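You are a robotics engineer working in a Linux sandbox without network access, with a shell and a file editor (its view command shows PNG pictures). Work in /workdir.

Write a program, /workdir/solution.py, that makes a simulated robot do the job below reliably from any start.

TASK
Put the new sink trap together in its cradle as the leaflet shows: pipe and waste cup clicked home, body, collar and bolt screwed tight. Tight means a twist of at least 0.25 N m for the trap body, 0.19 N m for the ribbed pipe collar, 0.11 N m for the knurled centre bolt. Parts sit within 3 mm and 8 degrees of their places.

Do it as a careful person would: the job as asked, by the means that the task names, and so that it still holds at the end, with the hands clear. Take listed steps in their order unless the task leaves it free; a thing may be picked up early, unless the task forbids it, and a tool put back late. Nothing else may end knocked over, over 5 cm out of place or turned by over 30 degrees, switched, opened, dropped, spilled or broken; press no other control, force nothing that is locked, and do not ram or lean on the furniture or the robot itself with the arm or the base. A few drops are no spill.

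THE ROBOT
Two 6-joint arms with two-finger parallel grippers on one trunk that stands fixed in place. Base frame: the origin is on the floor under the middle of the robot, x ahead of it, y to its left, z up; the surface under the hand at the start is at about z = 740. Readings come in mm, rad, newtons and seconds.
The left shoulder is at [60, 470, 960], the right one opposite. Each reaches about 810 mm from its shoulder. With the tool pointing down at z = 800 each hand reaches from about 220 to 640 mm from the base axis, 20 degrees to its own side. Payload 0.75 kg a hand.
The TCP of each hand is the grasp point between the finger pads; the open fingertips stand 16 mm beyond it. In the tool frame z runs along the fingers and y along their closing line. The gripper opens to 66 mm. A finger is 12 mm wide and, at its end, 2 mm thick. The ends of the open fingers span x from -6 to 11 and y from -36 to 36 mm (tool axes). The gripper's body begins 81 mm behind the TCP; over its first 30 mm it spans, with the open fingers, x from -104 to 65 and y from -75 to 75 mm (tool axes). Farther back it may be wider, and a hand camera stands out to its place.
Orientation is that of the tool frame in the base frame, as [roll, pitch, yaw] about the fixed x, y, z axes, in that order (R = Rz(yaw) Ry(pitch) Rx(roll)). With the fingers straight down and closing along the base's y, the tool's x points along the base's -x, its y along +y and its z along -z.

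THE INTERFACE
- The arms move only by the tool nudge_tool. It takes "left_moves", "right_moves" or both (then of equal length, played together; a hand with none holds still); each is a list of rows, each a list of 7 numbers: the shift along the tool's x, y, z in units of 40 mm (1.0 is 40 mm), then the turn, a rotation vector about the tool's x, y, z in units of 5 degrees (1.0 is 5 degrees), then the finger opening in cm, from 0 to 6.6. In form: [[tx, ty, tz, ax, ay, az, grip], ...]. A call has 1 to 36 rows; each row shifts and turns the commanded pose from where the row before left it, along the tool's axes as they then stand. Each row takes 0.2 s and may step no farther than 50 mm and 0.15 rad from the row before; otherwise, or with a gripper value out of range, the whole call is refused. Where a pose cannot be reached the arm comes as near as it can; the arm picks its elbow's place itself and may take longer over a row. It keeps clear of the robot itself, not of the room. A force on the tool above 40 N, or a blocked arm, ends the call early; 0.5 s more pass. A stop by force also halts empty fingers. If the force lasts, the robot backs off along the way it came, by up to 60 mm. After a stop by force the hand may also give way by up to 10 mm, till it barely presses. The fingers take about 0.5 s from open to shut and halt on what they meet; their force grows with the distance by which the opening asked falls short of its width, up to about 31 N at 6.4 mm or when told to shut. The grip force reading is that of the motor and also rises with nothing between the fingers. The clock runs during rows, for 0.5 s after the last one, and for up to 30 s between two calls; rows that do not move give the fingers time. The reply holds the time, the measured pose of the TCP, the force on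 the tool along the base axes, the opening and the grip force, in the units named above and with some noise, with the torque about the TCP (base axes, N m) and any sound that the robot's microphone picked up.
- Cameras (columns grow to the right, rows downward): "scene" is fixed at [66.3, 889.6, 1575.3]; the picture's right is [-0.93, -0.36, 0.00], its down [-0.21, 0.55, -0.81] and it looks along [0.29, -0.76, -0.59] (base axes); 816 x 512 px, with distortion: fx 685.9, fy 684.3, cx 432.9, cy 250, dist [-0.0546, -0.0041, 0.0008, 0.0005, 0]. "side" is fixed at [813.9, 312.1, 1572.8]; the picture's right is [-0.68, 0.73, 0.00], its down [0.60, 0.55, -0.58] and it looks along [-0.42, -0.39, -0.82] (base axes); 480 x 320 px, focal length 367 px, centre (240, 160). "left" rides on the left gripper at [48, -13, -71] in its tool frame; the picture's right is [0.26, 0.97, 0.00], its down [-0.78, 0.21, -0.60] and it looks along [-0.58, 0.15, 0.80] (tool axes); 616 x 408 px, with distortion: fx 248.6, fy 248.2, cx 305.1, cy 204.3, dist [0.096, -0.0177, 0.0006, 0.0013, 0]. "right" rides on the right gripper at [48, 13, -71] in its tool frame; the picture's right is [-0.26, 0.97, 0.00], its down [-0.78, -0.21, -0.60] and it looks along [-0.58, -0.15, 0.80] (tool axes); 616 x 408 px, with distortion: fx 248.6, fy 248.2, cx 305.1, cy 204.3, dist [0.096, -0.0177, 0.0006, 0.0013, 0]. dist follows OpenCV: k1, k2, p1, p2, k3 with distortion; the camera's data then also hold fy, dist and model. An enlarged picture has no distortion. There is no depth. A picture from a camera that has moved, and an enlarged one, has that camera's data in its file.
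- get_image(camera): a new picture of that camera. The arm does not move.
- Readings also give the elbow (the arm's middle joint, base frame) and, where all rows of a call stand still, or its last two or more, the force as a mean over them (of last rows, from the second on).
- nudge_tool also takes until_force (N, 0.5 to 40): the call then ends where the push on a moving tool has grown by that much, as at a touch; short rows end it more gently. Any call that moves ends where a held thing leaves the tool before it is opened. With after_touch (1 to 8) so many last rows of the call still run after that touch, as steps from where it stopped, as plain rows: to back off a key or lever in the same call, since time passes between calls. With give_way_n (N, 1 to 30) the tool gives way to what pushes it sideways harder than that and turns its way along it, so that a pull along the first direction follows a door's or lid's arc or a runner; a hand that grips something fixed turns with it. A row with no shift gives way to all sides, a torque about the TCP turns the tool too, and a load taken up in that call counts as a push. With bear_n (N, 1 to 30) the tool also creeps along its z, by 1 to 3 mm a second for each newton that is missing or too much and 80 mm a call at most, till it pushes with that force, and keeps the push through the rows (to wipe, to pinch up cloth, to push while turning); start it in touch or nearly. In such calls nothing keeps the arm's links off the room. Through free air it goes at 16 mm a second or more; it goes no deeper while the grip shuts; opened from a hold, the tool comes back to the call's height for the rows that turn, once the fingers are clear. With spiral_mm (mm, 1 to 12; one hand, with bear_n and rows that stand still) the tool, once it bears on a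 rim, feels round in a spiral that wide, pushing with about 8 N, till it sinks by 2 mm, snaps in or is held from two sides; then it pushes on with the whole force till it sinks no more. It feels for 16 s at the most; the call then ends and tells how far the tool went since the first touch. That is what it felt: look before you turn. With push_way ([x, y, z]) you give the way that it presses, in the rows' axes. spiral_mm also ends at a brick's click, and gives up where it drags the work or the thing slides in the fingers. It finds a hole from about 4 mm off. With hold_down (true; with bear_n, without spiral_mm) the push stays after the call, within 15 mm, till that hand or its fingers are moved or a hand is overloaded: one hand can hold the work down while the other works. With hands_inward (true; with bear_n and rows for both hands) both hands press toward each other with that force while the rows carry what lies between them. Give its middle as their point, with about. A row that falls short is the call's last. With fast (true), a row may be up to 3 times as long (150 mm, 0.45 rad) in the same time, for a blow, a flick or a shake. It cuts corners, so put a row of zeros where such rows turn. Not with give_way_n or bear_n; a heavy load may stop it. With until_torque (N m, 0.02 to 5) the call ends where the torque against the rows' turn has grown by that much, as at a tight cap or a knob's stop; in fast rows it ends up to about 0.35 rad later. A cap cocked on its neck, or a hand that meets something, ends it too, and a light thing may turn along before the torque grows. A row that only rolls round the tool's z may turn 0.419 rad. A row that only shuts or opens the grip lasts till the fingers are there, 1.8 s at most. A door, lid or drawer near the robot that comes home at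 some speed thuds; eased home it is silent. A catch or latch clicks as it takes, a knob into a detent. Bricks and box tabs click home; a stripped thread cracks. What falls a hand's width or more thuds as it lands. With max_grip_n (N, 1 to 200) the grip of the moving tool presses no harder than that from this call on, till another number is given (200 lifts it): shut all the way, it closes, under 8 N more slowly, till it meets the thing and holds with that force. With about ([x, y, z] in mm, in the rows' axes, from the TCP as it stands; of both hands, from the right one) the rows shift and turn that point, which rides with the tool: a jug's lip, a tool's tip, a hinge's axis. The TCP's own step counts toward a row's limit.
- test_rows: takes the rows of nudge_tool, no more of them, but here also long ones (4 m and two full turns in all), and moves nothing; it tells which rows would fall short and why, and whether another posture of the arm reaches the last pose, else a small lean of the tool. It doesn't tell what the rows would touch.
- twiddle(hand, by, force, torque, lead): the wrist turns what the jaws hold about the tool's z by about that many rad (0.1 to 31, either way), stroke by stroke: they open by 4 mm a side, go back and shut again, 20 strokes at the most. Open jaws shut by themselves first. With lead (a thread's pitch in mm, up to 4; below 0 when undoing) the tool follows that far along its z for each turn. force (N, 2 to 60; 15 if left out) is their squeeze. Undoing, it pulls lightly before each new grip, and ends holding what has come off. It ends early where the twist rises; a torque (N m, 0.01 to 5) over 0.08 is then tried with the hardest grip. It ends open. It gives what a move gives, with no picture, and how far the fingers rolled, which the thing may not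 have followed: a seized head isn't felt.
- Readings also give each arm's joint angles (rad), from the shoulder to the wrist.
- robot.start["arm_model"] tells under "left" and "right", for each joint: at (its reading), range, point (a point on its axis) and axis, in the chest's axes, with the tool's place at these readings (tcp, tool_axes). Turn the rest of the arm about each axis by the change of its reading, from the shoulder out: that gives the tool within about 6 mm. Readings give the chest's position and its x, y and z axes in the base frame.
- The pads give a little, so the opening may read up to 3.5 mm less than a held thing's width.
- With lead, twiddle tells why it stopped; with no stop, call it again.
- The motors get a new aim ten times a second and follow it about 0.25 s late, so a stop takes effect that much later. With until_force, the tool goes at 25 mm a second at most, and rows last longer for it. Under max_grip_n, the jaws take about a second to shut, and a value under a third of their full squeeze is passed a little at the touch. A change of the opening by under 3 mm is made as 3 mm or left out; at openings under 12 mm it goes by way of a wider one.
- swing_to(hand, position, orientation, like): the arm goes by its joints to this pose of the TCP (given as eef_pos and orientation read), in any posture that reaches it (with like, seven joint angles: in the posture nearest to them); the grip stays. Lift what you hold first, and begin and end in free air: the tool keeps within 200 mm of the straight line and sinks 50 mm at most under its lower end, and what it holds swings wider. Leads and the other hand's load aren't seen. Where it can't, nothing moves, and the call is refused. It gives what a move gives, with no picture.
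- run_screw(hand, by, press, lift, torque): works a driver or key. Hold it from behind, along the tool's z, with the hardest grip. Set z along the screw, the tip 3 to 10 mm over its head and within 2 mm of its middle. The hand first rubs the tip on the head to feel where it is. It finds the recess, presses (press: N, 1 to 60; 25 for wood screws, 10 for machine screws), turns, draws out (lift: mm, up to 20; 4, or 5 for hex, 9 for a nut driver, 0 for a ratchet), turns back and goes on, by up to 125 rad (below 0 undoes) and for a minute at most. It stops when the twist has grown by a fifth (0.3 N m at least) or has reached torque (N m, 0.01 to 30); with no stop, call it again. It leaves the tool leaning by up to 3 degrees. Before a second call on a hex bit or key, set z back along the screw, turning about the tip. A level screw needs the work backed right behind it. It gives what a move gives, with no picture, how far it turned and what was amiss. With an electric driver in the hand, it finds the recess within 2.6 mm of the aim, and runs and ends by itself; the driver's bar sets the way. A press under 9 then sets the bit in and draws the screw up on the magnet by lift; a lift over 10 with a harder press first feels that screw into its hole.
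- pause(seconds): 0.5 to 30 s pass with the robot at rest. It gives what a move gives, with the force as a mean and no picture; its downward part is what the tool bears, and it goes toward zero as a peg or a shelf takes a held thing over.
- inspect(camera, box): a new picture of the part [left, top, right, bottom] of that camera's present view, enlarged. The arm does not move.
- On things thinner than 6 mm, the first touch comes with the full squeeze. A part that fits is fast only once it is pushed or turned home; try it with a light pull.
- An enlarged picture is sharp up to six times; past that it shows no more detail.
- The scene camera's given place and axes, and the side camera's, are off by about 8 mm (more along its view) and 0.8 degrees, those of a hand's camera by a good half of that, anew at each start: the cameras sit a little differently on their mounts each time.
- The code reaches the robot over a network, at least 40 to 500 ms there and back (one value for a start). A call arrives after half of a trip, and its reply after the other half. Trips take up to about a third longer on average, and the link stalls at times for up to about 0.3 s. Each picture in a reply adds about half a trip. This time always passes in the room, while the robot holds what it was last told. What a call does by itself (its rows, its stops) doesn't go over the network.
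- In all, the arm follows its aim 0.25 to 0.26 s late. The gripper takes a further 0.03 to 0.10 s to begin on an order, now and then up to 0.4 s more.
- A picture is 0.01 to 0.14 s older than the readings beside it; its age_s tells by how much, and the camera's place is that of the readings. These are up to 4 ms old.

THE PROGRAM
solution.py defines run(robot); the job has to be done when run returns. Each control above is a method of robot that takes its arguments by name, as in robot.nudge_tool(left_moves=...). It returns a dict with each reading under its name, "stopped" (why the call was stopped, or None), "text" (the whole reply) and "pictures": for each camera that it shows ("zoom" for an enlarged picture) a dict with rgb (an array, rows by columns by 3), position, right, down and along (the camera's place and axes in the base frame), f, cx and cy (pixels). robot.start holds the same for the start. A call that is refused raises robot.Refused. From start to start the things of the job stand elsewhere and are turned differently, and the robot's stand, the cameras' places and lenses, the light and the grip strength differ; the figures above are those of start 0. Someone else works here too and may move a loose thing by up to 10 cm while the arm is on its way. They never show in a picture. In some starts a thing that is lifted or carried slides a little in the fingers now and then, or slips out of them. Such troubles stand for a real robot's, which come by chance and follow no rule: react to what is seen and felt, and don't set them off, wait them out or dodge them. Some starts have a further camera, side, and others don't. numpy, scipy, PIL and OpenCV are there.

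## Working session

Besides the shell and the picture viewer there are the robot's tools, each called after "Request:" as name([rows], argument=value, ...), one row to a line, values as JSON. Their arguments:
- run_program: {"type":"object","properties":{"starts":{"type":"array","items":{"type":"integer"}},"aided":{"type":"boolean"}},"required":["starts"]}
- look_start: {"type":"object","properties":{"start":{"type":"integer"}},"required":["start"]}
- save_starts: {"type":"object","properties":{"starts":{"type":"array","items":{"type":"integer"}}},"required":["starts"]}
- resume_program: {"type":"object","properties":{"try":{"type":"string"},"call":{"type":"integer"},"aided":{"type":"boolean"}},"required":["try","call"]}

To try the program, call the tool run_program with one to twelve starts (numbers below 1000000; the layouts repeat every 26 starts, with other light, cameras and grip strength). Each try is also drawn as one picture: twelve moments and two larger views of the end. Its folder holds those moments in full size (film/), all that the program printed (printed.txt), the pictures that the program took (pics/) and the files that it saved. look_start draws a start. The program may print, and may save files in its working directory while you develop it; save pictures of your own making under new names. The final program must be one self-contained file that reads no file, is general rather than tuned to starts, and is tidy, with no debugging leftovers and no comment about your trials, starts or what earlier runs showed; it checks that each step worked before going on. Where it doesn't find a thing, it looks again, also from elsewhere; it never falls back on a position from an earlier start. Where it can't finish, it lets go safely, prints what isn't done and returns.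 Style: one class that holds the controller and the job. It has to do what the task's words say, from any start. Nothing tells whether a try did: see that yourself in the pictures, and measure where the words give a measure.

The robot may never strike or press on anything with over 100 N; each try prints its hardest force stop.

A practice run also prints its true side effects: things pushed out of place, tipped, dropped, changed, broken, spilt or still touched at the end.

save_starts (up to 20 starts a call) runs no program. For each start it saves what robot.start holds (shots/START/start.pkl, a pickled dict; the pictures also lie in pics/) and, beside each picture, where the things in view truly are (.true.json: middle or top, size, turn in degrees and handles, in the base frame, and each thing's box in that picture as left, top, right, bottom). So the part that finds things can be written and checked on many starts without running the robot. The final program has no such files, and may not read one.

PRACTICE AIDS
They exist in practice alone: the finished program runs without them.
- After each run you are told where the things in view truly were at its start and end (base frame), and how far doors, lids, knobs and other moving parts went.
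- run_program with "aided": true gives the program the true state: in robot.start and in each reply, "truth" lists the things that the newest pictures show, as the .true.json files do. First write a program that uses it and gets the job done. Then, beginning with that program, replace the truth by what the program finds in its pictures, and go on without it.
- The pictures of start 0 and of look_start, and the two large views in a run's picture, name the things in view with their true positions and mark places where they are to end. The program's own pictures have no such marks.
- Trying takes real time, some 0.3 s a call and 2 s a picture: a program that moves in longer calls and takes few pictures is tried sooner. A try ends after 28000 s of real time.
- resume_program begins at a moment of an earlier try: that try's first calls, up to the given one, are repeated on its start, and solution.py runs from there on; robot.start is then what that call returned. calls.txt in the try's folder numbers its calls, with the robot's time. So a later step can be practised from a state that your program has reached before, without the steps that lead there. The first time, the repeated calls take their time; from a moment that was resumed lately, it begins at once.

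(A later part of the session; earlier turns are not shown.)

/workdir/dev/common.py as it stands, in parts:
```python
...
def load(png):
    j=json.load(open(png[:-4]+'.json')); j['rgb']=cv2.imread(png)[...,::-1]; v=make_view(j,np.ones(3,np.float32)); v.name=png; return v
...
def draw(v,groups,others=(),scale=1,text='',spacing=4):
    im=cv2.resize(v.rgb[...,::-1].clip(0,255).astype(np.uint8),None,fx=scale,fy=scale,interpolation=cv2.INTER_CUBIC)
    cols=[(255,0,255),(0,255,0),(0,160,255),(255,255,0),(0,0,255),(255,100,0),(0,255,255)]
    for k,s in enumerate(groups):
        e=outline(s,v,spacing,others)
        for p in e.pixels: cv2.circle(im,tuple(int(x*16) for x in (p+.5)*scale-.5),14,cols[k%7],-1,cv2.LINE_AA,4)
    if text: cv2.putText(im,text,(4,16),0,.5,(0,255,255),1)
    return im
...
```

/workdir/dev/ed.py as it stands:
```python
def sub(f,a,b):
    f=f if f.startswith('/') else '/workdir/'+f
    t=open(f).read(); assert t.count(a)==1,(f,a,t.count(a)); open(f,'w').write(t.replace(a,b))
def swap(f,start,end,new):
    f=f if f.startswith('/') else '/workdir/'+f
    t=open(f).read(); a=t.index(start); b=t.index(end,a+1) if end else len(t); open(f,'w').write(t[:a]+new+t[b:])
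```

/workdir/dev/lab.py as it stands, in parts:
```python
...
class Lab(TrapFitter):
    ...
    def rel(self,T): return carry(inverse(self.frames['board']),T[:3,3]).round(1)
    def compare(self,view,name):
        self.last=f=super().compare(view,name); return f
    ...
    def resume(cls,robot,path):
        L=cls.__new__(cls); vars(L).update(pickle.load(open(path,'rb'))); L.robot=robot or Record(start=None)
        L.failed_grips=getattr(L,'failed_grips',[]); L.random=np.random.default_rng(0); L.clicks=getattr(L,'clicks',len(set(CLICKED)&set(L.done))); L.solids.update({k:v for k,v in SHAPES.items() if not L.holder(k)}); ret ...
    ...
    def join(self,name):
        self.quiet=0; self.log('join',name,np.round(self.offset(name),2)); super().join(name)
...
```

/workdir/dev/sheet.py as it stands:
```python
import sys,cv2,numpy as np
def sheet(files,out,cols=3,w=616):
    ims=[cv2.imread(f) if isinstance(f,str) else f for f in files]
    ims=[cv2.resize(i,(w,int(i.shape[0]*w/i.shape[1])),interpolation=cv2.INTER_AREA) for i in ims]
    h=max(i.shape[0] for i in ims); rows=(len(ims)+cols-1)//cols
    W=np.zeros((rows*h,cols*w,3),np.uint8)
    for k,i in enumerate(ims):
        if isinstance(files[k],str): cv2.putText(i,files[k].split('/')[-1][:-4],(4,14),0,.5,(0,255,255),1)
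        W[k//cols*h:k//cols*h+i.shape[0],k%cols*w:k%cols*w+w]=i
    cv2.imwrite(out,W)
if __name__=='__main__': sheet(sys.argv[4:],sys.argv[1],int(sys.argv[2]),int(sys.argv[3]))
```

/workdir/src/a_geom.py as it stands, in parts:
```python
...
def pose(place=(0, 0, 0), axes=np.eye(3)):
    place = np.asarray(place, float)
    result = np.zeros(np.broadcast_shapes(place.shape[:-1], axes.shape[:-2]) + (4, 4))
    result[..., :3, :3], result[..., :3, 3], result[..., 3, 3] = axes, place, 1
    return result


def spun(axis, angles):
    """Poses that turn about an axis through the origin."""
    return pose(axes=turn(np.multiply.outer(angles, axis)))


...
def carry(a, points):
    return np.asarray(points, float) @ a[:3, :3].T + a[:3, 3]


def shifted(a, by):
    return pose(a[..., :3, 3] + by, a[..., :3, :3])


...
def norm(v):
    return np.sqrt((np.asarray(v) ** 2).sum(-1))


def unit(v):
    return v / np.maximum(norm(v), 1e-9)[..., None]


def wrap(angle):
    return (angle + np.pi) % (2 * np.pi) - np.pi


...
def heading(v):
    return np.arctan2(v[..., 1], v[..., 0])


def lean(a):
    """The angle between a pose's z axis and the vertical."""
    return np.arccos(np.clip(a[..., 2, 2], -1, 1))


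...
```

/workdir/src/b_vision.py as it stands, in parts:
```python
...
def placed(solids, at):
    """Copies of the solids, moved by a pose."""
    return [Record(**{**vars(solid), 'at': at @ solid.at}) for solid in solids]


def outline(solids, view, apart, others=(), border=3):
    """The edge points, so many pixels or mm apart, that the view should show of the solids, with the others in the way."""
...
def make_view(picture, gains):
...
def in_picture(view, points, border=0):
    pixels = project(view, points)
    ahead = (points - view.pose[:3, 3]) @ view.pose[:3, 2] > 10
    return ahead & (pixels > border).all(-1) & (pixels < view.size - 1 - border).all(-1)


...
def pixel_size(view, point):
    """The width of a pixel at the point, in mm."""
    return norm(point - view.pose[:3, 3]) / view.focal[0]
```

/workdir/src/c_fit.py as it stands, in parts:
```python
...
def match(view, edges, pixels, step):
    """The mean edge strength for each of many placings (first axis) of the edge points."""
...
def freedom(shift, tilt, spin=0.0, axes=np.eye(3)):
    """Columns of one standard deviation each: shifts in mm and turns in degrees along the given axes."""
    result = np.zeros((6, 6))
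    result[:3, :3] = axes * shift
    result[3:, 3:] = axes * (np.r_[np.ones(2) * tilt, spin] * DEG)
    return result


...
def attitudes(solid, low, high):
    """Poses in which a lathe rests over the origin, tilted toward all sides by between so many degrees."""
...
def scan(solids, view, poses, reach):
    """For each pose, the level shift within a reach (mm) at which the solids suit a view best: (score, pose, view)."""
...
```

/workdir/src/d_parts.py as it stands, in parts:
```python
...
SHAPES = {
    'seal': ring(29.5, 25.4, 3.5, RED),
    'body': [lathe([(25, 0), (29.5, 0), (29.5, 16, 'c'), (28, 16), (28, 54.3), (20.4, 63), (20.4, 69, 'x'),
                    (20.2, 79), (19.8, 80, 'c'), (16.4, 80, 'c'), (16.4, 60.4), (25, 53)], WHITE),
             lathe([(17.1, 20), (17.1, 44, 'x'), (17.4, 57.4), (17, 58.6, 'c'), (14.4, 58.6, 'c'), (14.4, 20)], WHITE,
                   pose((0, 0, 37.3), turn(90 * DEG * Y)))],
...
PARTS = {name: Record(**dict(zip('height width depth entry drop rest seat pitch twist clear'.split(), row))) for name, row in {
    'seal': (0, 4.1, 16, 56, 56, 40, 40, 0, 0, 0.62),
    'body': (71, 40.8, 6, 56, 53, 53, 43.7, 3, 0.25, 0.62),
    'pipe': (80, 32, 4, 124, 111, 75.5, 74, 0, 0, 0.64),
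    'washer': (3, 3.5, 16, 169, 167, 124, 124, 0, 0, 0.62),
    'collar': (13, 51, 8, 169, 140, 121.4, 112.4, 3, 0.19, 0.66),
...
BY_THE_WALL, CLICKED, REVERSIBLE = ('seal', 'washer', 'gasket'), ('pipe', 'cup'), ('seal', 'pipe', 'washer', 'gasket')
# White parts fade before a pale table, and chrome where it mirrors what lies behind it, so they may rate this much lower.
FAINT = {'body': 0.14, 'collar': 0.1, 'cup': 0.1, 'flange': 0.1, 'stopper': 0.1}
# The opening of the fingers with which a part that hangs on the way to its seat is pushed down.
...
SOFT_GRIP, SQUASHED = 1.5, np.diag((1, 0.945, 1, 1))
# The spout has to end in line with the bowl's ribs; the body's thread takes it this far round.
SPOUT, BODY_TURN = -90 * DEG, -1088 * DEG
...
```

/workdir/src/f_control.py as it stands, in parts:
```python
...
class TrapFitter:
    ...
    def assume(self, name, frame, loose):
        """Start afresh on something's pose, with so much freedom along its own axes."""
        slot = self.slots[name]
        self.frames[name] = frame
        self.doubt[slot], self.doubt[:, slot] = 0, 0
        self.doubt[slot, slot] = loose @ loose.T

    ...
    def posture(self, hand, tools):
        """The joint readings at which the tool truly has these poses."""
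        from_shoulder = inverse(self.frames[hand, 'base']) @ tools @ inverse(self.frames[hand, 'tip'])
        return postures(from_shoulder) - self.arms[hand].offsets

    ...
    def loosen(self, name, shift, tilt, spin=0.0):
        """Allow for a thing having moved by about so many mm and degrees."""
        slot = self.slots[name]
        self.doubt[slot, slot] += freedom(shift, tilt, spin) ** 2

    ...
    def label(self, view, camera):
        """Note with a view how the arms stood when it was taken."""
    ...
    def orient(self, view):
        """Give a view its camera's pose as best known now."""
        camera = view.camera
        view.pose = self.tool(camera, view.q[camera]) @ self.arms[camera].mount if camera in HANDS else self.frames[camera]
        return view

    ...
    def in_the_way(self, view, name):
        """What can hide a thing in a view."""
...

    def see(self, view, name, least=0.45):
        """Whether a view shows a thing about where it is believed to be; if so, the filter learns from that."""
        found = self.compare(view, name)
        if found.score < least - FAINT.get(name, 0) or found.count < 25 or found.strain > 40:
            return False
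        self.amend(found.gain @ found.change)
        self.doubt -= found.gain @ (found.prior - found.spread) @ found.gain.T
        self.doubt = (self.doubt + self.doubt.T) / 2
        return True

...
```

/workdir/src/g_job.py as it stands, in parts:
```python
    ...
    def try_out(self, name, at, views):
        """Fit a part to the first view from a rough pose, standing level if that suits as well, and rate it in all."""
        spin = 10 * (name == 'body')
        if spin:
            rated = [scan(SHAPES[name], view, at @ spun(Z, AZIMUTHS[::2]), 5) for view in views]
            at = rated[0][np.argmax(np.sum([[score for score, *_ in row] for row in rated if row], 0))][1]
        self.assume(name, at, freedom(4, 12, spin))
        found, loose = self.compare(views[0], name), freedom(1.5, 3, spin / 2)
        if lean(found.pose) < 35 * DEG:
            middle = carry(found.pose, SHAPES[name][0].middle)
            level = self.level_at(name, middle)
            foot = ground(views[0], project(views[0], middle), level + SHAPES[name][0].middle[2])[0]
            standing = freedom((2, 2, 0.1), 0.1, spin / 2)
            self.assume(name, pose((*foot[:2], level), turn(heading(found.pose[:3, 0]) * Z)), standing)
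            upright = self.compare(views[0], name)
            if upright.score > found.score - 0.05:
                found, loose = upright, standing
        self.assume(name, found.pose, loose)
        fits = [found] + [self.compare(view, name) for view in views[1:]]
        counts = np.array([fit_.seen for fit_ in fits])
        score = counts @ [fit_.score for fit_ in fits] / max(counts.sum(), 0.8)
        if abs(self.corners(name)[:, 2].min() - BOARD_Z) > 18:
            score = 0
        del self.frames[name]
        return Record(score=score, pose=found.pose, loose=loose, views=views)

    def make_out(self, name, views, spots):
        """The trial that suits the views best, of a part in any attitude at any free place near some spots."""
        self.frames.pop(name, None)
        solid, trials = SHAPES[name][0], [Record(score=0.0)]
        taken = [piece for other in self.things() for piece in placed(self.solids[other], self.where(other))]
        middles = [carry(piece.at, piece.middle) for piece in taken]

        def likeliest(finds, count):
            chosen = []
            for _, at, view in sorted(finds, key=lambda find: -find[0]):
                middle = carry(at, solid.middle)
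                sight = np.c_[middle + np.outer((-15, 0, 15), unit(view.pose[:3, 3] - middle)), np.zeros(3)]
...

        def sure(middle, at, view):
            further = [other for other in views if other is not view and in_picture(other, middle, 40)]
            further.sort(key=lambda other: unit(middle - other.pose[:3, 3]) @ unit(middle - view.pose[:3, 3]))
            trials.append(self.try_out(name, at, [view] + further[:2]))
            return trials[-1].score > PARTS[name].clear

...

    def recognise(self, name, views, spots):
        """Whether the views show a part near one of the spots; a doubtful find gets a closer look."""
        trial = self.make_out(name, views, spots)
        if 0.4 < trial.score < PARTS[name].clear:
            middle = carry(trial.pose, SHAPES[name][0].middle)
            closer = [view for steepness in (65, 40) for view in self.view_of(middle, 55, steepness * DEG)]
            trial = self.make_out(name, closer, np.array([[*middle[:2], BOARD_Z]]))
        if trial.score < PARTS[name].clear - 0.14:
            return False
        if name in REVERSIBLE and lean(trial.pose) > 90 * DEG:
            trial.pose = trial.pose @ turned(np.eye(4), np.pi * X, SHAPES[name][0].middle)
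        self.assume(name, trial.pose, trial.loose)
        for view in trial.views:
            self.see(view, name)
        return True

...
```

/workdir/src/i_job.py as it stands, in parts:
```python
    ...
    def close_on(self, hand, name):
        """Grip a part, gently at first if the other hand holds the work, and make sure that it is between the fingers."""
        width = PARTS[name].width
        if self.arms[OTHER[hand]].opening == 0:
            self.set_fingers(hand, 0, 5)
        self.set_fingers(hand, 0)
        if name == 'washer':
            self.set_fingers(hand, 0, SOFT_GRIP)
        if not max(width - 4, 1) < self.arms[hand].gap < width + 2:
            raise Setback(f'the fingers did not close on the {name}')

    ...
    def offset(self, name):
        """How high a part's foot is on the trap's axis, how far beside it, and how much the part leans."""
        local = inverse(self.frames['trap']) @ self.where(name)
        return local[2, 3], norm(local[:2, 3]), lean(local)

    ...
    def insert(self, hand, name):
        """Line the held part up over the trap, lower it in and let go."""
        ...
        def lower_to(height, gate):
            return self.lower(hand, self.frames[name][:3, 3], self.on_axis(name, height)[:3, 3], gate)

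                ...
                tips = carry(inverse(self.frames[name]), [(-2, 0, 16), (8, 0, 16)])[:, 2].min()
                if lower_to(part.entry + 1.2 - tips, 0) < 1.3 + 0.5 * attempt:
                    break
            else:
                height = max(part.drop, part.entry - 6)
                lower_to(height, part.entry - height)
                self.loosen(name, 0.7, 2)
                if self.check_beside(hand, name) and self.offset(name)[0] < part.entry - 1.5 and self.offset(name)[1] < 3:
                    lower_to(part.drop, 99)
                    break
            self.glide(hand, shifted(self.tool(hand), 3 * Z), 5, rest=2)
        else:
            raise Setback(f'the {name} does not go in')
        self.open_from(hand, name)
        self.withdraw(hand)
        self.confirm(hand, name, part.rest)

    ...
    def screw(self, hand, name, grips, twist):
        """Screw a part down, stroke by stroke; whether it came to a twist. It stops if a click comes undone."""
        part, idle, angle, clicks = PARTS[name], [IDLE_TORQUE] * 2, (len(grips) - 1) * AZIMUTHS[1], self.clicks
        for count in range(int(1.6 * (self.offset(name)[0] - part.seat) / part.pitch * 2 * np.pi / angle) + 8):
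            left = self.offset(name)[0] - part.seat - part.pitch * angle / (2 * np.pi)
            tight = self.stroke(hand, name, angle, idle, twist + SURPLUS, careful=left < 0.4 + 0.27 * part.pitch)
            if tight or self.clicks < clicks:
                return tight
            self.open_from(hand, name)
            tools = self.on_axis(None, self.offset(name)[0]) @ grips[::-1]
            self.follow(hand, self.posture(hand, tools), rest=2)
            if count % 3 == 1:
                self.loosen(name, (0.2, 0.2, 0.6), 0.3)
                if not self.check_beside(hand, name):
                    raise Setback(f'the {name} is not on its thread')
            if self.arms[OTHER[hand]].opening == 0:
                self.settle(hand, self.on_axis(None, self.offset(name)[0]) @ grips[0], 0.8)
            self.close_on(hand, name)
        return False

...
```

```bash
cd /workdir && cat > dev/t_body.py <<'E'
from lab import *
def views_of(L,run,lo,hi):
    out=[]
    for f in sorted(glob.glob(f'/workdir/runs/{run}/pics/*.png')):
        n=int(os.path.basename(f)[:3])
        if lo<=n<=hi:
            j=json.load(open(f[:-4]+'.json')); j['rgb']=cv2.imread(f)[...,::-1]
            cam='left' if j['position'][1]>L.frames['board'][1,3] else 'right'
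            cam=j.get('camera',cam) if j.get('camera') in HANDS else cam
            v=make_view(j,L.gains[cam]); v.name=f; L.label(v,cam)
            v.q[OTHER[cam]]=L.posture(OTHER[cam],PARKED[OTHER[cam]]); v.gaps={h:66 for h in HANDS}; out.append(v)
    return out
if __name__=='__main__':
    L=Lab.resume(None,'/workdir/runs/070_start136/at_0181_body.pkl'); L.pictures=False
    T=L.frames['body'].copy(); mid=carry(T,SHAPES['body'][0].middle); print(L.rel(T),lean(T)/DEG)
    V=views_of(L,'070_start136',1,100); ims=[]
    for v in V:
        if in_picture(v,mid,0):
            L.assume('body',T,freedom(2,2,3)); f=L.compare(v,'body')
            s=scan([SHAPES['body'][0]],v,pose([[*mid[:2],BOARD_Z]]),45); s2=scan([SHAPES['body'][0]],v,[T],10); s3=scan(SHAPES['body'],v,[T],10)
            print(v.name[-12:],'fit %.2f n%d seen %.2f'%(f.score,f.count,f.seen),'upright scan',[round(float(x[0]),2) for x in s],'true scan',[round(float(x[0]),2) for x in s2+s3])
            p='/tmp/b%d.jpg'%len(ims); cv2.imwrite(p,draw(v,[placed(SHAPES['body'],f.pose)],spacing=9)); ims.append(p)
    print(ims)
    spots=carry(L.frames['board'],np.stack(np.meshgrid(np.arange(-240, 160, 90), np.arange(-450, 451, 90), 0), -1).reshape(-1, 3))
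    for lo,hi in((1,28),(41,72),(73,100)):
        F=sorted([x for v in views_of(L,'070_start136',lo,hi) for x in scan([SHAPES['body'][0]],v,pose(spots[in_picture(v,spots,-150)]),45)],key=lambda x:-x[0])
        print([(round(float(x[0]),2),*L.rel(x[1])[:2].astype(int).tolist()) for x in F[:60:5]], 'rank', [i for i,x in enumerate(F) if norm(x[1][:2,3]-mid[:2])<45][:3])
E
python dev/t_body.py && python dev/sheet.py /tmp/s.jpg 3 500 /tmp/b0.jpg /tmp/b1.jpg /tmp/b2.jpg
```

```text
[-80.6 378.7  23.2] 93.93354468007858
014_zoom.png fit 0.67 n230 seen 0.52 upright scan [0.23] true scan [0.35, 0.35]
015_left.png fit 0.69 n101 seen 0.55 upright scan [0.26] true scan [0.35, 0.36]
017_zoom.png fit 0.67 n359 seen 0.94 upright scan [0.23] true scan [0.5, 0.49]
062_zoom.png fit 0.64 n233 seen 0.52 upright scan [0.2] true scan [0.32, 0.32]
064_left.png fit 0.64 n107 seen 0.56 upright scan [0.22] true scan [0.33, 0.34]
066_zoom.png fit 0.59 n368 seen 0.89 upright scan [0.21] true scan [0.55, 0.51]
72_right.png fit 0.50 n45 seen 0.57 upright scan [0.3] true scan [0.39, 0.39]
100_zoom.png fit 0.62 n237 seen 0.77 upright scan [0.3] true scan [0.39, 0.39]
['/tmp/b0.jpg', '/tmp/b1.jpg', '/tmp/b2.jpg', '/tmp/b3.jpg', '/tmp/b4.jpg', '/tmp/b5.jpg', '/tmp/b6.jpg', '/tmp/b7.jpg']
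[(0.45, -20, -12), (0.42, -20, -12), (0.39, -15, 12), (0.35, -15, 17), (0.3, -192, 45), (0.26, 90, -2), (0.26, 37, 45), (0.24, 165, 47), (0.24, -190, 10), (0.22, 147, -152), (0.22, 142, 215), (0.21, 72, 232)] rank [37, 41, 44]
[(0.42, -207, 57), (0.35, -165, -117), (0.33, -20, 22), (0.31, 2, -5), (0.29, -200, 67), (0.27, -67, -272), (0.26, -105, -182), (0.26, -125, -82), (0.25, -212, -45), (0.24, 80, 212), (0.24, 87, 225), (0.23, -185, -10)] rank [17, 21, 47]
[(0.43, -195, 35), (0.37, -17, 15), (0.33, -30, -27), (0.29, -60, -272), (0.28, -192, 45), (0.26, 87, 225), (0.25, 75, 215), (0.24, 72, 235), (0.23, 45, 50), (0.22, 165, -177), (0.22, 137, 177), (0.21, 37, 45)] rank [28, 53, 60]
```

View /tmp/s.jpg

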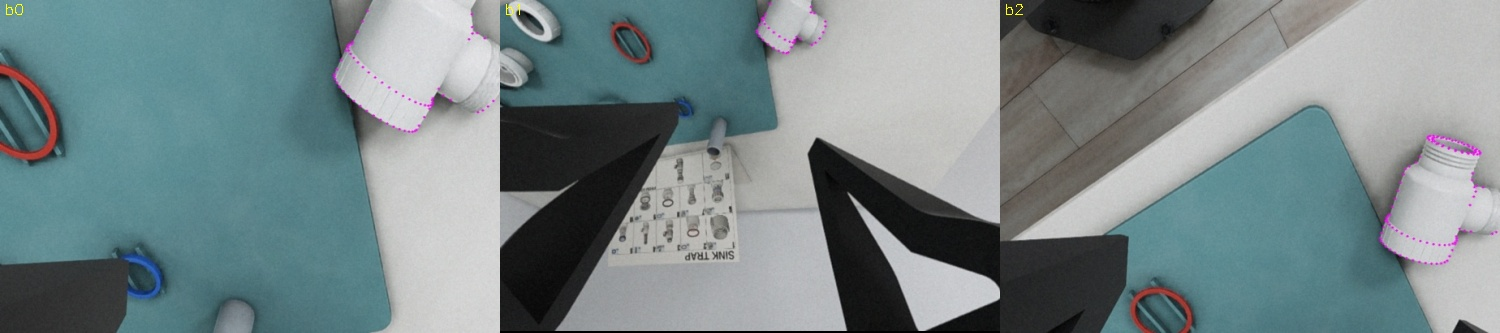

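```bash
cd /workdir && cat > /tmp/e.py <<'E'
import sys; sys.path.insert(0,'dev')
from ed import *
G='src/g_job.py'
swap(G,"        def sure(middle, at, view):","    def recognise(",'''        def candidates(resting, tilt_ranges):
            """The likeliest places for the part in some attitudes, then the likeliest other attitudes at these places."""
            places = likeliest([find for view in views for spot in spots[in_picture(self.orient(view), spots, -150)]
                                for find in scan([solid], view, shifted(resting, spot), 45)], 7)
            yield from places[:3]
            for tilts, (middle, _, view) in itertools.product(tilt_ranges, places):
                poses = shifted(attitudes(solid, *tilts), np.r_[middle[:2], BOARD_Z])
                yield from likeliest(scan([solid], view, poses, 20 + 0.3 * tilts[0]), 1)

        upright = candidates(attitudes(solid, 0, 0), [(10, 40), (65, 105), (150, 180)])
        lying = candidates(attitudes(solid, 90, 90)[::2], [(65, 105)]) if solid.middle[2] > 15 else ()
        for middle, at, view in itertools.chain(upright, lying):
            further = [other for other in views if other is not view and in_picture(other, middle, 40)]
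            further.sort(key=lambda other: unit(middle - other.pose[:3, 3]) @ unit(middle - view.pose[:3, 3]))
            trials.append(self.try_out(name, at, [view] + further[:2]))
            if trials[-1].score > PARTS[name].clear:
                break
        return max(trials, key=lambda trial: trial.score)

''')
E
python /tmp/e.py; cat > /tmp/t.py <<'E'
import sys; sys.path.insert(0,'/workdir/dev')
from t_body import *
L=Lab.resume(None,'/workdir/runs/070_start136/at_0181_body.pkl'); L.pictures=False
spots=carry(L.frames['board'],np.stack(np.meshgrid(np.arange(-240, 160, 90), np.arange(-450, 451, 90), 0), -1).reshape(-1, 3))
for lo,hi in((1,28),(41,72),(73,100)):
    t=time.time(); L.trials=[]; r=L.make_out('body',views_of(L,'070_start136',lo,hi),spots); print('%.2f'%r.score,L.rel(r.pose),len(L.trials),L.trials[-4:],'%.0fs'%(time.time()-t))
L=Lab.resume(None,'/workdir/runs/070_start153/at_0063_body.pkl'); L.pictures=False
T=L.frames['body'].copy(); mid=carry(T,SHAPES['body'][0].middle); T[:3,:3]=np.eye(3)
for v in views_of(L,'070_start153',1,68):
    if in_picture(v,mid,40):
        s=np.array([x[0] for x in scan(SHAPES['body'],v,T@spun(Z,AZIMUTHS[::2]),5)])
        print(v.name[-12:],'from az %.0f'%(heading(v.pose[:3,3]-mid)/DEG),' '.join('%2d'%(100*x) for x in s),15*s.argmax())
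E
python /tmp/t.py; sed -n '/^def outline/,/^def /p' src/b_vision.py
```

```text
0.42 [100.8 173.7  24.7] 34 ['0.00@(-299,-116)T78', '0.00@(-172,124)T96', '0.00@(175,-122)T97', '0.32@(133,192)T56'] 82s
0.44 [ 180.5 -118.2   29.3] 33 ['0.18@(173,37)T62', '0.00@(-81,379)T95', '0.22@(164,80)T87', '0.00@(92,54)T90'] 80s
0.58 [-80.  378.2  25.5] 34 ['0.00@(33,-365)T85', '0.11@(41,125)T62', '0.17@(45,80)T94', '0.22@(94,226)T89'] 76s
014_zoom.png from az 165 60 60 61 59 59 61 63 56 62 63 53 49 47 46 44 44 56 57 58 59 59 60 60 60 135
015_left.png from az 165 53 54 54 53 52 54 55 50 55 57 47 44 42 41 39 39 50 51 52 52 53 53 53 53 135
23_right.png from az -100  6  6  6  6  6  7  7  6  6  6  8  8 10 11 10  6  6  8  5  5  5  5  5  6 195
037_zoom.png from az 165 58 58 59 57 57 59 61 55 61 62 52 48 46 44 42 42 54 55 56 57 58 59 58 59 135
039_zoom.png from az 165 55 55 55 54 55 56 58 52 55 58 49 47 45 41 40 40 50 51 52 54 55 55 55 55 135
065_zoom.png from az -88 40 40 41 42 43 45 45 45 44 43 42 42 42 36 36 36 37 35 34 34 32 34 29 30 75
def outline(solids, view, apart, others=(), border=3):
    """The edge points, so many pixels or mm apart, that the view should show of the solids, with the others in the way."""
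    eye, rows = view.pose[:3, 3], []
    for solid in solids:
        spacing = apart * max(0.6, pixel_size(view, carry(solid.at, solid.middle)))
        part = (lathe_outline if solid.planes is None else prism_outline)(solid, carry(inverse(solid.at), eye), spacing)
        vectors = (part[:, :9].reshape(-1, 3) @ solid.at[:3, :3].T).reshape(-1, 9)
        vectors[:, :3] += solid.at[:3, 3]
        rows.append(np.c_[vectors, part[:, 9], np.full(len(part), solid.colour)])
    rows = np.concatenate(rows)
    rows = rows[in_sight(rows[:, :3] + 0.1 * rows[:, 6:9], eye, solids)]
    whole = len(rows)
    rows = rows[in_picture(view, rows[:, :3], border)]
    rows = rows[in_sight(rows[:, :3] + 0.7 * rows[:, 6:9], eye, others)]
    points = rows[:, :3]
    pixels, ahead, outside = project(view, np.array([points, points + 0.1 * rows[:, 3:6], points + 0.1 * rows[:, 6:9]]))
    across = unit(ahead - pixels)[:, ::-1] * (1, -1)
    across *= np.where(((outside - pixels) * across).sum(1) < 0, -1, 1)[:, None]
    return Record(points=points, pixels=pixels, across=across, contour=rows[:, 9] > 0,
                  colours=rows[:, 10].astype(int), whole=whole)


# ---------------------------------------------------------------- pictures

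WHITE, STEEL, RED, BLUE, BLACK, BRASS, TEAL, CHROME = range(8)


def white_balance(picture):
```

```bash
cd /workdir && cat > /tmp/t.py <<'E'
import sys; sys.path.insert(0,'/workdir/dev')
from t_body import *
def spout_evidence(view, at, others=(), base=0.3):
    size = pixel_size(view, at[:3, 3]); step=int(np.clip(round(0.9 / size), 1, 8))
    nudges = np.stack(np.meshgrid(*[np.arange(-2, 3) * 0.7 / size] * 2), -1).reshape(-1, 1, 2)
    out=[]
    for spin in spun(Z, np.arange(0,360,5)*DEG):
        barrel, spout = placed(SHAPES['body'], at @ spin)
        edges = outline([spout], view, 2, [barrel, *others])
        out.append(len(edges.points) and len(edges.points) * (match(view, edges, edges.pixels + nudges, step).max() - base))
    return np.array(out)
def show(L,v,T,true):
    L.assume('body',T,freedom(2,1,0)); s=L.solids['body']; L.solids['body']=s[:1]; f=L.compare(v,'body'); L.solids['body']=s
    at=f.pose@spun(Z,-heading(f.pose[:3,0])); t=time.time(); e=spout_evidence(v,at,L.in_the_way(v,'body')); k=e.argmax(); far=np.abs(wrap((np.arange(0,360,5)-5*k)*DEG))>20*DEG
    print(v.name[-24:],'az %4.0f'%(heading(v.pose[:3,3]-at[:3,3])/DEG),'fit %.2f'%f.score,'best %4d (true %4d) %.1f second %.1f  at true %.1f'%(wrap(5*k*DEG)/DEG,true,e.max(),e[far].max(),e[int(round(true/5))%72]),'%.1fs'%(time.time()-t))
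for run,true in (('070_start153',127),('070_start150',-93),('070_start138',142),('070_start143',27),('070_start147',9),('068_start131',124),('068_start135',111)):
    f=sorted(glob.glob(f'/workdir/runs/{run}/at_*_body.pkl'))[0]; n=int(os.path.basename(f)[3:7])
    L=Lab.resume(None,f); L.pictures=False
    T=L.frames['body'].copy(); mid=carry(T,SHAPES['body'][0].middle)
    for v in views_of(L,run,1,40)+views_of(L,run,n,n+3):
        if in_picture(v,mid,40) and norm(v.pose[:3,3]-mid)<520 and 'zoom' in v.name: show(L,v,T,true)
E
python /tmp/t.py
```

```text
art153/pics/014_zoom.png az  164 fit 0.63 best  130 (true  127) 42.0 second -14.1  at true 38.5 0.3s
art153/pics/037_zoom.png az  165 fit 0.59 best  125 (true  127) 45.9 second -7.6  at true 45.9 0.2s
art153/pics/039_zoom.png az  165 fit 0.55 best  125 (true  127) 37.4 second -9.0  at true 37.4 0.2s
art150/pics/017_zoom.png az  143 fit 0.68 best  -94 (true  -93) 37.2 second -10.1  at true 37.2 0.2s
art138/pics/017_zoom.png az  170 fit 0.56 best  145 (true  142) 31.1 second -15.3  at true 27.6 0.2s
art143/pics/017_zoom.png az  148 fit 0.62 best   29 (true   27) 35.7 second -8.5  at true 35.3 0.1s
art147/pics/015_zoom.png az  143 fit 0.73 best    9 (true    9) 36.5 second -12.2  at true 36.5 0.2s
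art147/pics/019_zoom.png az  160 fit 0.70 best    9 (true    9) 19.4 second 6.4  at true 19.4 0.2s
art131/pics/014_zoom.png az  154 fit 0.66 best  125 (true  124) 84.0 second -7.6  at true 84.0 0.2s
art131/pics/057_zoom.png az -101 fit 0.71 best  125 (true  124) 5.5 second 2.0  at true 5.5 0.1s
art135/pics/018_zoom.png az  146 fit 0.63 best  109 (true  111) 83.7 second -6.4  at true 83.7 0.4s
```

```bash
cd /workdir && cat > /tmp/e.py <<'E'
import sys; sys.path.insert(0,'dev')
from ed import *
G='src/g_job.py'; F='src/f_control.py'
sub(F,'''    def see(self, view, name, least=0.45):
        """Whether a view shows a thing about where it is believed to be; if so, the filter learns from that."""
        found = self.compare(view, name)
''','''    def spout_turn(self, at, views):
        """The turn of the body about its axis at which the views show its spout best, and how much better than now."""
        spins = spun(Z, np.arange(0, 360, 5) * DEG)
        evidence = np.zeros(len(spins))
        for view in views:
            size, others = pixel_size(view, at[:3, 3]), self.in_the_way(view, 'body')
            step = int(np.clip(round(0.9 / size), 1, 8))
            nudges = np.stack(np.meshgrid(*[np.arange(-2, 3) * 0.7 / size] * 2), -1).reshape(-1, 1, 2)
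            for k, spin in enumerate(spins):
                barrel, spout = placed(SHAPES['body'], at @ spin)
                edges = outline([spout], view, 2, [barrel] + others)
                if len(edges.points):
                    evidence[k] += len(edges.points) * max(match(view, edges, edges.pixels + nudges, step).max() - 0.27, 0)
        return spins[evidence.argmax()], evidence.max() - evidence[[-1, 0, 1]].max()

    def see(self, view, name, least=0.45):
        """Whether a view shows a thing about where it is believed to be; if so, the filter learns from that."""
        found = self.compare(view, name)
        if name == 'body' and found.score > 0.3:
            spin, gain = self.spout_turn(found.pose, [view])
            if gain > 15:
                self.frames[name] = self.frames[name] @ spin
                self.loosen(name, 0, 0, 4)
                found = self.compare(view, name)
''')
sub(G,'''        if spin:
            rated = [scan(SHAPES[name], view, at @ spun(Z, AZIMUTHS[::2]), 5) for view in views]
            at = rated[0][np.argmax(np.sum([[score for score, *_ in row] for row in rated if row], 0))][1]
        self.assume(name, at, freedom(4, 12, spin))
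        found, loose = self.compare(views[0], name), freedom(1.5, 3, spin / 2)
''','''        self.assume(name, at, freedom(4, 12))
        found, loose = self.compare(views[0], name), freedom(1.5, 3, spin / 2)
        if spin and found.score > 0.25:
            self.assume(name, found.pose @ self.spout_turn(found.pose, views)[0], freedom(3, 6, spin / 2))
            found = self.compare(views[0], name)
''')
E
python /tmp/e.py; cat > /tmp/t.py <<'E'
import sys,cProfile,pstats; sys.path.insert(0,'/workdir/dev')
from t_body import *
L=Lab.resume(None,'/workdir/runs/070_start136/at_0181_body.pkl'); L.pictures=False
G=np.stack(np.meshgrid(np.arange(-240, 160, 90), np.arange(-450, 451, 90), 0), -1).reshape(-1, 3)
spots=carry(L.frames['board'],G)
for lo,hi in((1,28),(41,72),(73,100)):
    t=time.time(); L.trials=[]; V=views_of(L,'070_start136',lo,hi); p=cProfile.Profile(); p.enable(); r=L.make_out('body',V,spots); p.disable(); print('%.2f'%r.score,L.rel(r.pose),len(V),len(L.trials),[x for x in L.trials if ',37' in x],'%.0fs'%(time.time()-t))
st=pstats.Stats(p); print([(k[2],round(v[3],1)) for k,v in st.stats.items() if k[2] in('scan','try_out','spout_turn','outline','match','in_picture','edge_maps')])
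for run,true in (('070_start153',127),('070_start150',-93),('070_start138',142),('070_start143',27),('070_start147',9),('068_start131',124),('068_start135',111)):
    L=Lab.resume(None,sorted(glob.glob(f'/workdir/runs/{run}/at_*_seal.pkl'))[0]); L.pictures=False; L.trials=[]
    r=L.make_out('body',views_of(L,run,1,28),carry(L.frames['board'],G)); print(run,'%.2f'%r.score,len(L.trials),'%.0f'%(heading(r.pose[:3,0])/DEG),true)
E
python /tmp/t.py
```

```text
0.67 [-80.4 378.5  22.9] 13 27 ['0.67@(-80,378)T94'] 82s
0.61 [-80.7 379.2  22.2] 15 33 ['0.61@(-80,379)T92'] 96s
0.60 [-79.8 378.3  24. ] 16 34 ['0.60@(-79,378)T94'] 89s
[('try_out', 34.8), ('spout_turn', 13.0), ('edge_maps', 2.7), ('match', 39.9), ('outline', 28.4), ('scan', 53.6), ('in_picture', 5.1), ('try_out', 34.8)]
070_start153 0.76 1 128 127
070_start150 0.61 34 -93 -93
070_start138 0.64 1 143 142
070_start143 0.65 1 27 27
070_start147 0.69 1 8 9
068_start131 0.75 1 124 124
068_start135 0.66 1 111 111
```

```bash
cd /workdir && cat > /tmp/e.py <<'E'
import sys; sys.path.insert(0,'dev')
from ed import *
G='src/g_job.py'; I='src/i_job.py'; D='src/d_parts.py'
swap(G,"        upright = candidates(","    def recognise(",'''        upright, lying = (attitudes(solid, 0, 0), [(10, 40), (65, 105), (150, 180)]), (attitudes(solid, 90, 90)[::2], [(65, 105)])
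        for stage in [upright, lying] if solid.middle[2] > 15 else [upright]:
            for middle, at, view in candidates(*stage):
                further = [other for other in views if other is not view and in_picture(other, middle, 40)]
                further.sort(key=lambda other: unit(middle - other.pose[:3, 3]) @ unit(middle - view.pose[:3, 3]))
                best = max(best, self.try_out(name, at, [view] + further[:2]), key=lambda trial: trial.score)
                if best.score > PARTS[name].clear:
                    break
            if best.score > PARTS[name].clear - 0.1:
                break
        return best

''')
sub(G,"solid, trials = SHAPES[name][0], [Record(score=0.0)]","solid, best = SHAPES[name][0], Record(score=0.0)")
sub(I,"< self.arms[hand].gap < width + 2:","< self.arms[hand].gap < width + (2 if name in BY_THE_WALL else 4):")
sub(I,"                    lower_to(part.drop, 99)\n","                    lower_to(part.drop, COLLAR_LIP - part.drop if name == 'collar' else 99)\n")
sub(D,"# The spout has to end","# The collar's lip meets the top of the pipe when its foot is this high.\nCOLLAR_LIP = 149.3\n# The spout has to end")
sub(I,'''whether it came to a twist. It stops if a click comes undone."""
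''','''whether it came to a twist. It stops if a click comes undone, and
        gives a part that hangs above its thread only one stroke, to shake it down."""
''')
sub(I,"            if tight or self.clicks < clicks:","            if tight or self.clicks < clicks or self.offset(name)[0] > part.rest + 4:")
E
python /tmp/e.py; sed -n '/===== washer/,/join washer/p' runs/070_start138/log.txt | cut -c1-150 | grep  "lower\|open\|Setb"; grep -B3 -A4 "^Setback: the stopper" runs/070_start138/log.txt | cut -c1-130; for s in 153 150 138; do grep -B2 -A4 "^Setback: the arm" runs/070_start$s/log.txt | cut -c1-130; done
```

```text
 274   420   lower gate 0.0: 1.9/12.4 1.4/7.3 0.2/5.7 1.0/3.0 1.7/3.0 1.3/-1.0 2.0/-1.0 1.0/-0.3 -> 0.4/0.2 F [-0.6, 1.5, 0.4] gap 3.3
 274   420   open left washer at [ -1.6  -1.4 167.3] gap 3.3 gf 4 F [-0.6, 1.5, 0.4] Tz -0.06 tcp [-15.1 -13.7 188.3]
Setback: the washer is not on its way to its seat.
 305   472   lower gate 0.0: 0.5/10.2 0.6/9.5 1.3/8.1 1.5/6.9 0.1/4.4 0.3/1.4 -> 0.4/0.2 F [2.6, -1.9, 1.7] gap 3.3
 305   472   open left washer at [ -2.   -1.3 167.9] gap 3.3 gf 4 F [2.6, -1.9, 1.7] Tz -0.03 tcp [  7.2  13.7 188.4]
 851  1371   settle True  [-0.8  0.   0.3] 0.2deg
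 852  1372   shut right stopper gap 52.2 gf 33 F [-4.5, -1.9, 2.3] Tz -0.04 tcp [  70.9 -145.6   22.8]
 854  1374   MISS stopper right 0.34 n192 st0.4 at [  73.4 -140.7   26.5] tilt [-0.4 -0.5]  #286
Setback: the stopper did not come up.
 854  1374 RECOVER stopper
 855  1374   see stopper right 0.36 n192 st0.1 at [  73.  -140.1   26.1] tilt [ 0.7 -0.1]  #287
 855  1374 ===== stopper
 858  1386   see trap right 0.65 n164 st4.8 at [-1.4 -0.2  0.2] tilt [-0.  -0.1] yaw 0.7 #288
 999  1595   see stopper right 0.43 n196 st1.6 at [  56.9 -296.7   30.4] tilt [-1.5  0.1]  #292
1001  1608   ! heard: thud stopped in row 10 (right hand): the held thing left the tool; the commanded pose is now the measured on
Setback: the arm was stopped on its way.
1004  1612 RECOVER stopper
1006  1615   see stopper right 0.84 n160 st0.2 at [  46.9 -200.2   -1.2] tilt [0.1 0. ]  #293
1006  1615 recognise stopper True 0.83@(46,-200)T0 1
1006  1615 ===== stopper
 308   568   see washer left 0.76 n106 st2.1 at [ 13.8 158.   40.2] tilt [-0.3  1.5]  #123
 309   572   ! heard: thud stopped in row 17 (left hand): the held thing left the tool; the commanded pose is now the measured one
Setback: the arm was stopped on its way.
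 312   577 RECOVER washer
 315   586   see trap left 0.70 n303 st2.1 at [ 0.1 -1.   0. ] tilt [ 0. -0.] yaw 0.0 #124
 316   586   see trap right 0.72 n227 st0.9 at [ 0.1 -1.   0. ] tilt [-0.1  0. ] yaw 0.0 #125
 316   586   MISS washer left 0.03 n86 st0.0 at [ -0.   -0.9 124.1] tilt [-0.   0.1]  #126
 839  1343   see stopper right 0.41 n189 st1.3 at [  86.7 -148.6   28.2] tilt [-1.9 -0.2]  #282
 841  1354   ! stopped in row 6 (right hand): the held thing left the tool; the commanded pose is now the measured one
Setback: the arm was stopped on its way.
 844  1359 RECOVER stopper
 846  1362   see stopper right 0.90 n159 st0.1 at [  73.9 -141.9   -0.7] tilt [0. 0.]  #283
 846  1362 recognise stopper True 0.90@(73,-142)T0 1
 846  1362 ===== stopper
```

```bash
cd /workdir && for r in runs/068_* runs/070_*; do echo -n "${r:9}: "; for p in flange stopper; do sed -n "/===== $p/,/join $p/p" $r/log.txt | grep -E "(see|MISS) $p" | awk '{printf "%s%s%s ", ($3=="MISS"?"!":""), substr($5,1,1), substr($6,3,2)}'; echo -n " | "; done; echo; done; python dev/sheet.py /tmp/s.jpg 3 500 runs/070_start138/dbg_286.jpg runs/070_start138/dbg_289.jpg runs/070_start138/dbg_291.jpg
```

```text
start130: r66 r62 r60 r75 l66 l63 l61 l47 r77 r74 l54 r70  | r58 r66 r43 r40 l36 l51 l65 l44 r59  | 
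start131: r63 r67 r46 r81 r80 r81 r77 r52 l67 l65 l72 r59 l69 l76 l73 l69 r77  | r63 r55 !r24 r39 r52 !l29 l45 l49 !l33 r60  | 
start133: r74 r73 r62 r74 l74 l72 l79 l63 r76  | r69 r75 r65 r40 !l32 l39 l40 r39 l39 l40 l49 l35 r48  | 
start135: r63 r63 !r34 !r35 !r34 r35 r71 l74 l75 l79 l67 r73  | r60 r62 r58 r35 l56 l45 l45 r37 l37 l46 l52 l53 r57  | 
start136: r61 r59 r60 r60 l74 l76 l80 l66 r61  | r55 r52 r52 r50 !l24 !l29 r51 l38 l41 r63  | 
start138: r77 r74 r73 r73 l56 l59 l65 l42 r72  | r70 r63 r41 r90 r68 r66 !r34 r36 r40 l41 l45 l58 l39 r59  | 
start143: r80 r74 r69 r76 l69 l71 l74 l65 r82  | r59 r53 r45 r39 !l26 l36 l37 r40 !l31 !l34 r39 !l35 r39 l42 r40  | 
start147: r69 r74 r77 r81 l80 l81 l87 l56 r71  | r70 r67 r59 r63 !l30 !l32 r63 l58 l48 r67  | 
start150: r65 r65 r38 r52 l64 l80 l74 l74 r70  | r65 r65 r40 r37 l50 l59 l71 l48 r55  | 
start153: r73 r72 r71 r60 l61 l65 l73 l55 r63  | r59 r50 r43 r84 r63 r55 r43 r36 l45 l53 l68 l47 r49  | 
```

View /tmp/s.jpg

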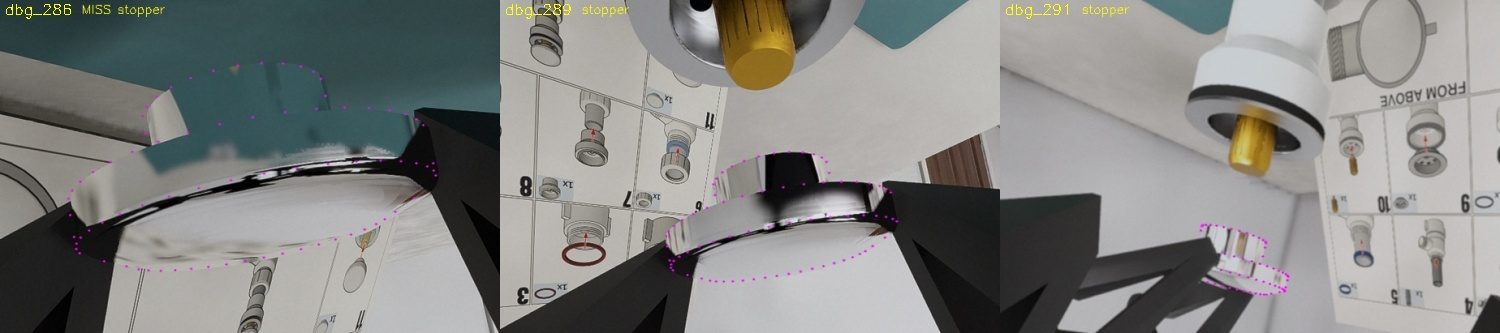

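```bash
cd /workdir && sed -i "s/'flange': 0.1, 'stopper': 0.1}/'flange': 0.13, 'stopper': 0.16}/" src/d_parts.py && grep -n "^FAINT" src/d_parts.py && python dev/t_fake.py 6 2>&1 | tail -3
```

```text
65:FAINT = {'body': 0.14, 'collar': 0.1, 'cup': 0.1, 'flange': 0.13, 'stopper': 0.16}
6 cpu239 ASIDE stopper | body left 17.6 t80 via(-47,284 lying) | body right 8.7 t-50 via(-165,-315) | The trap is put together.
```

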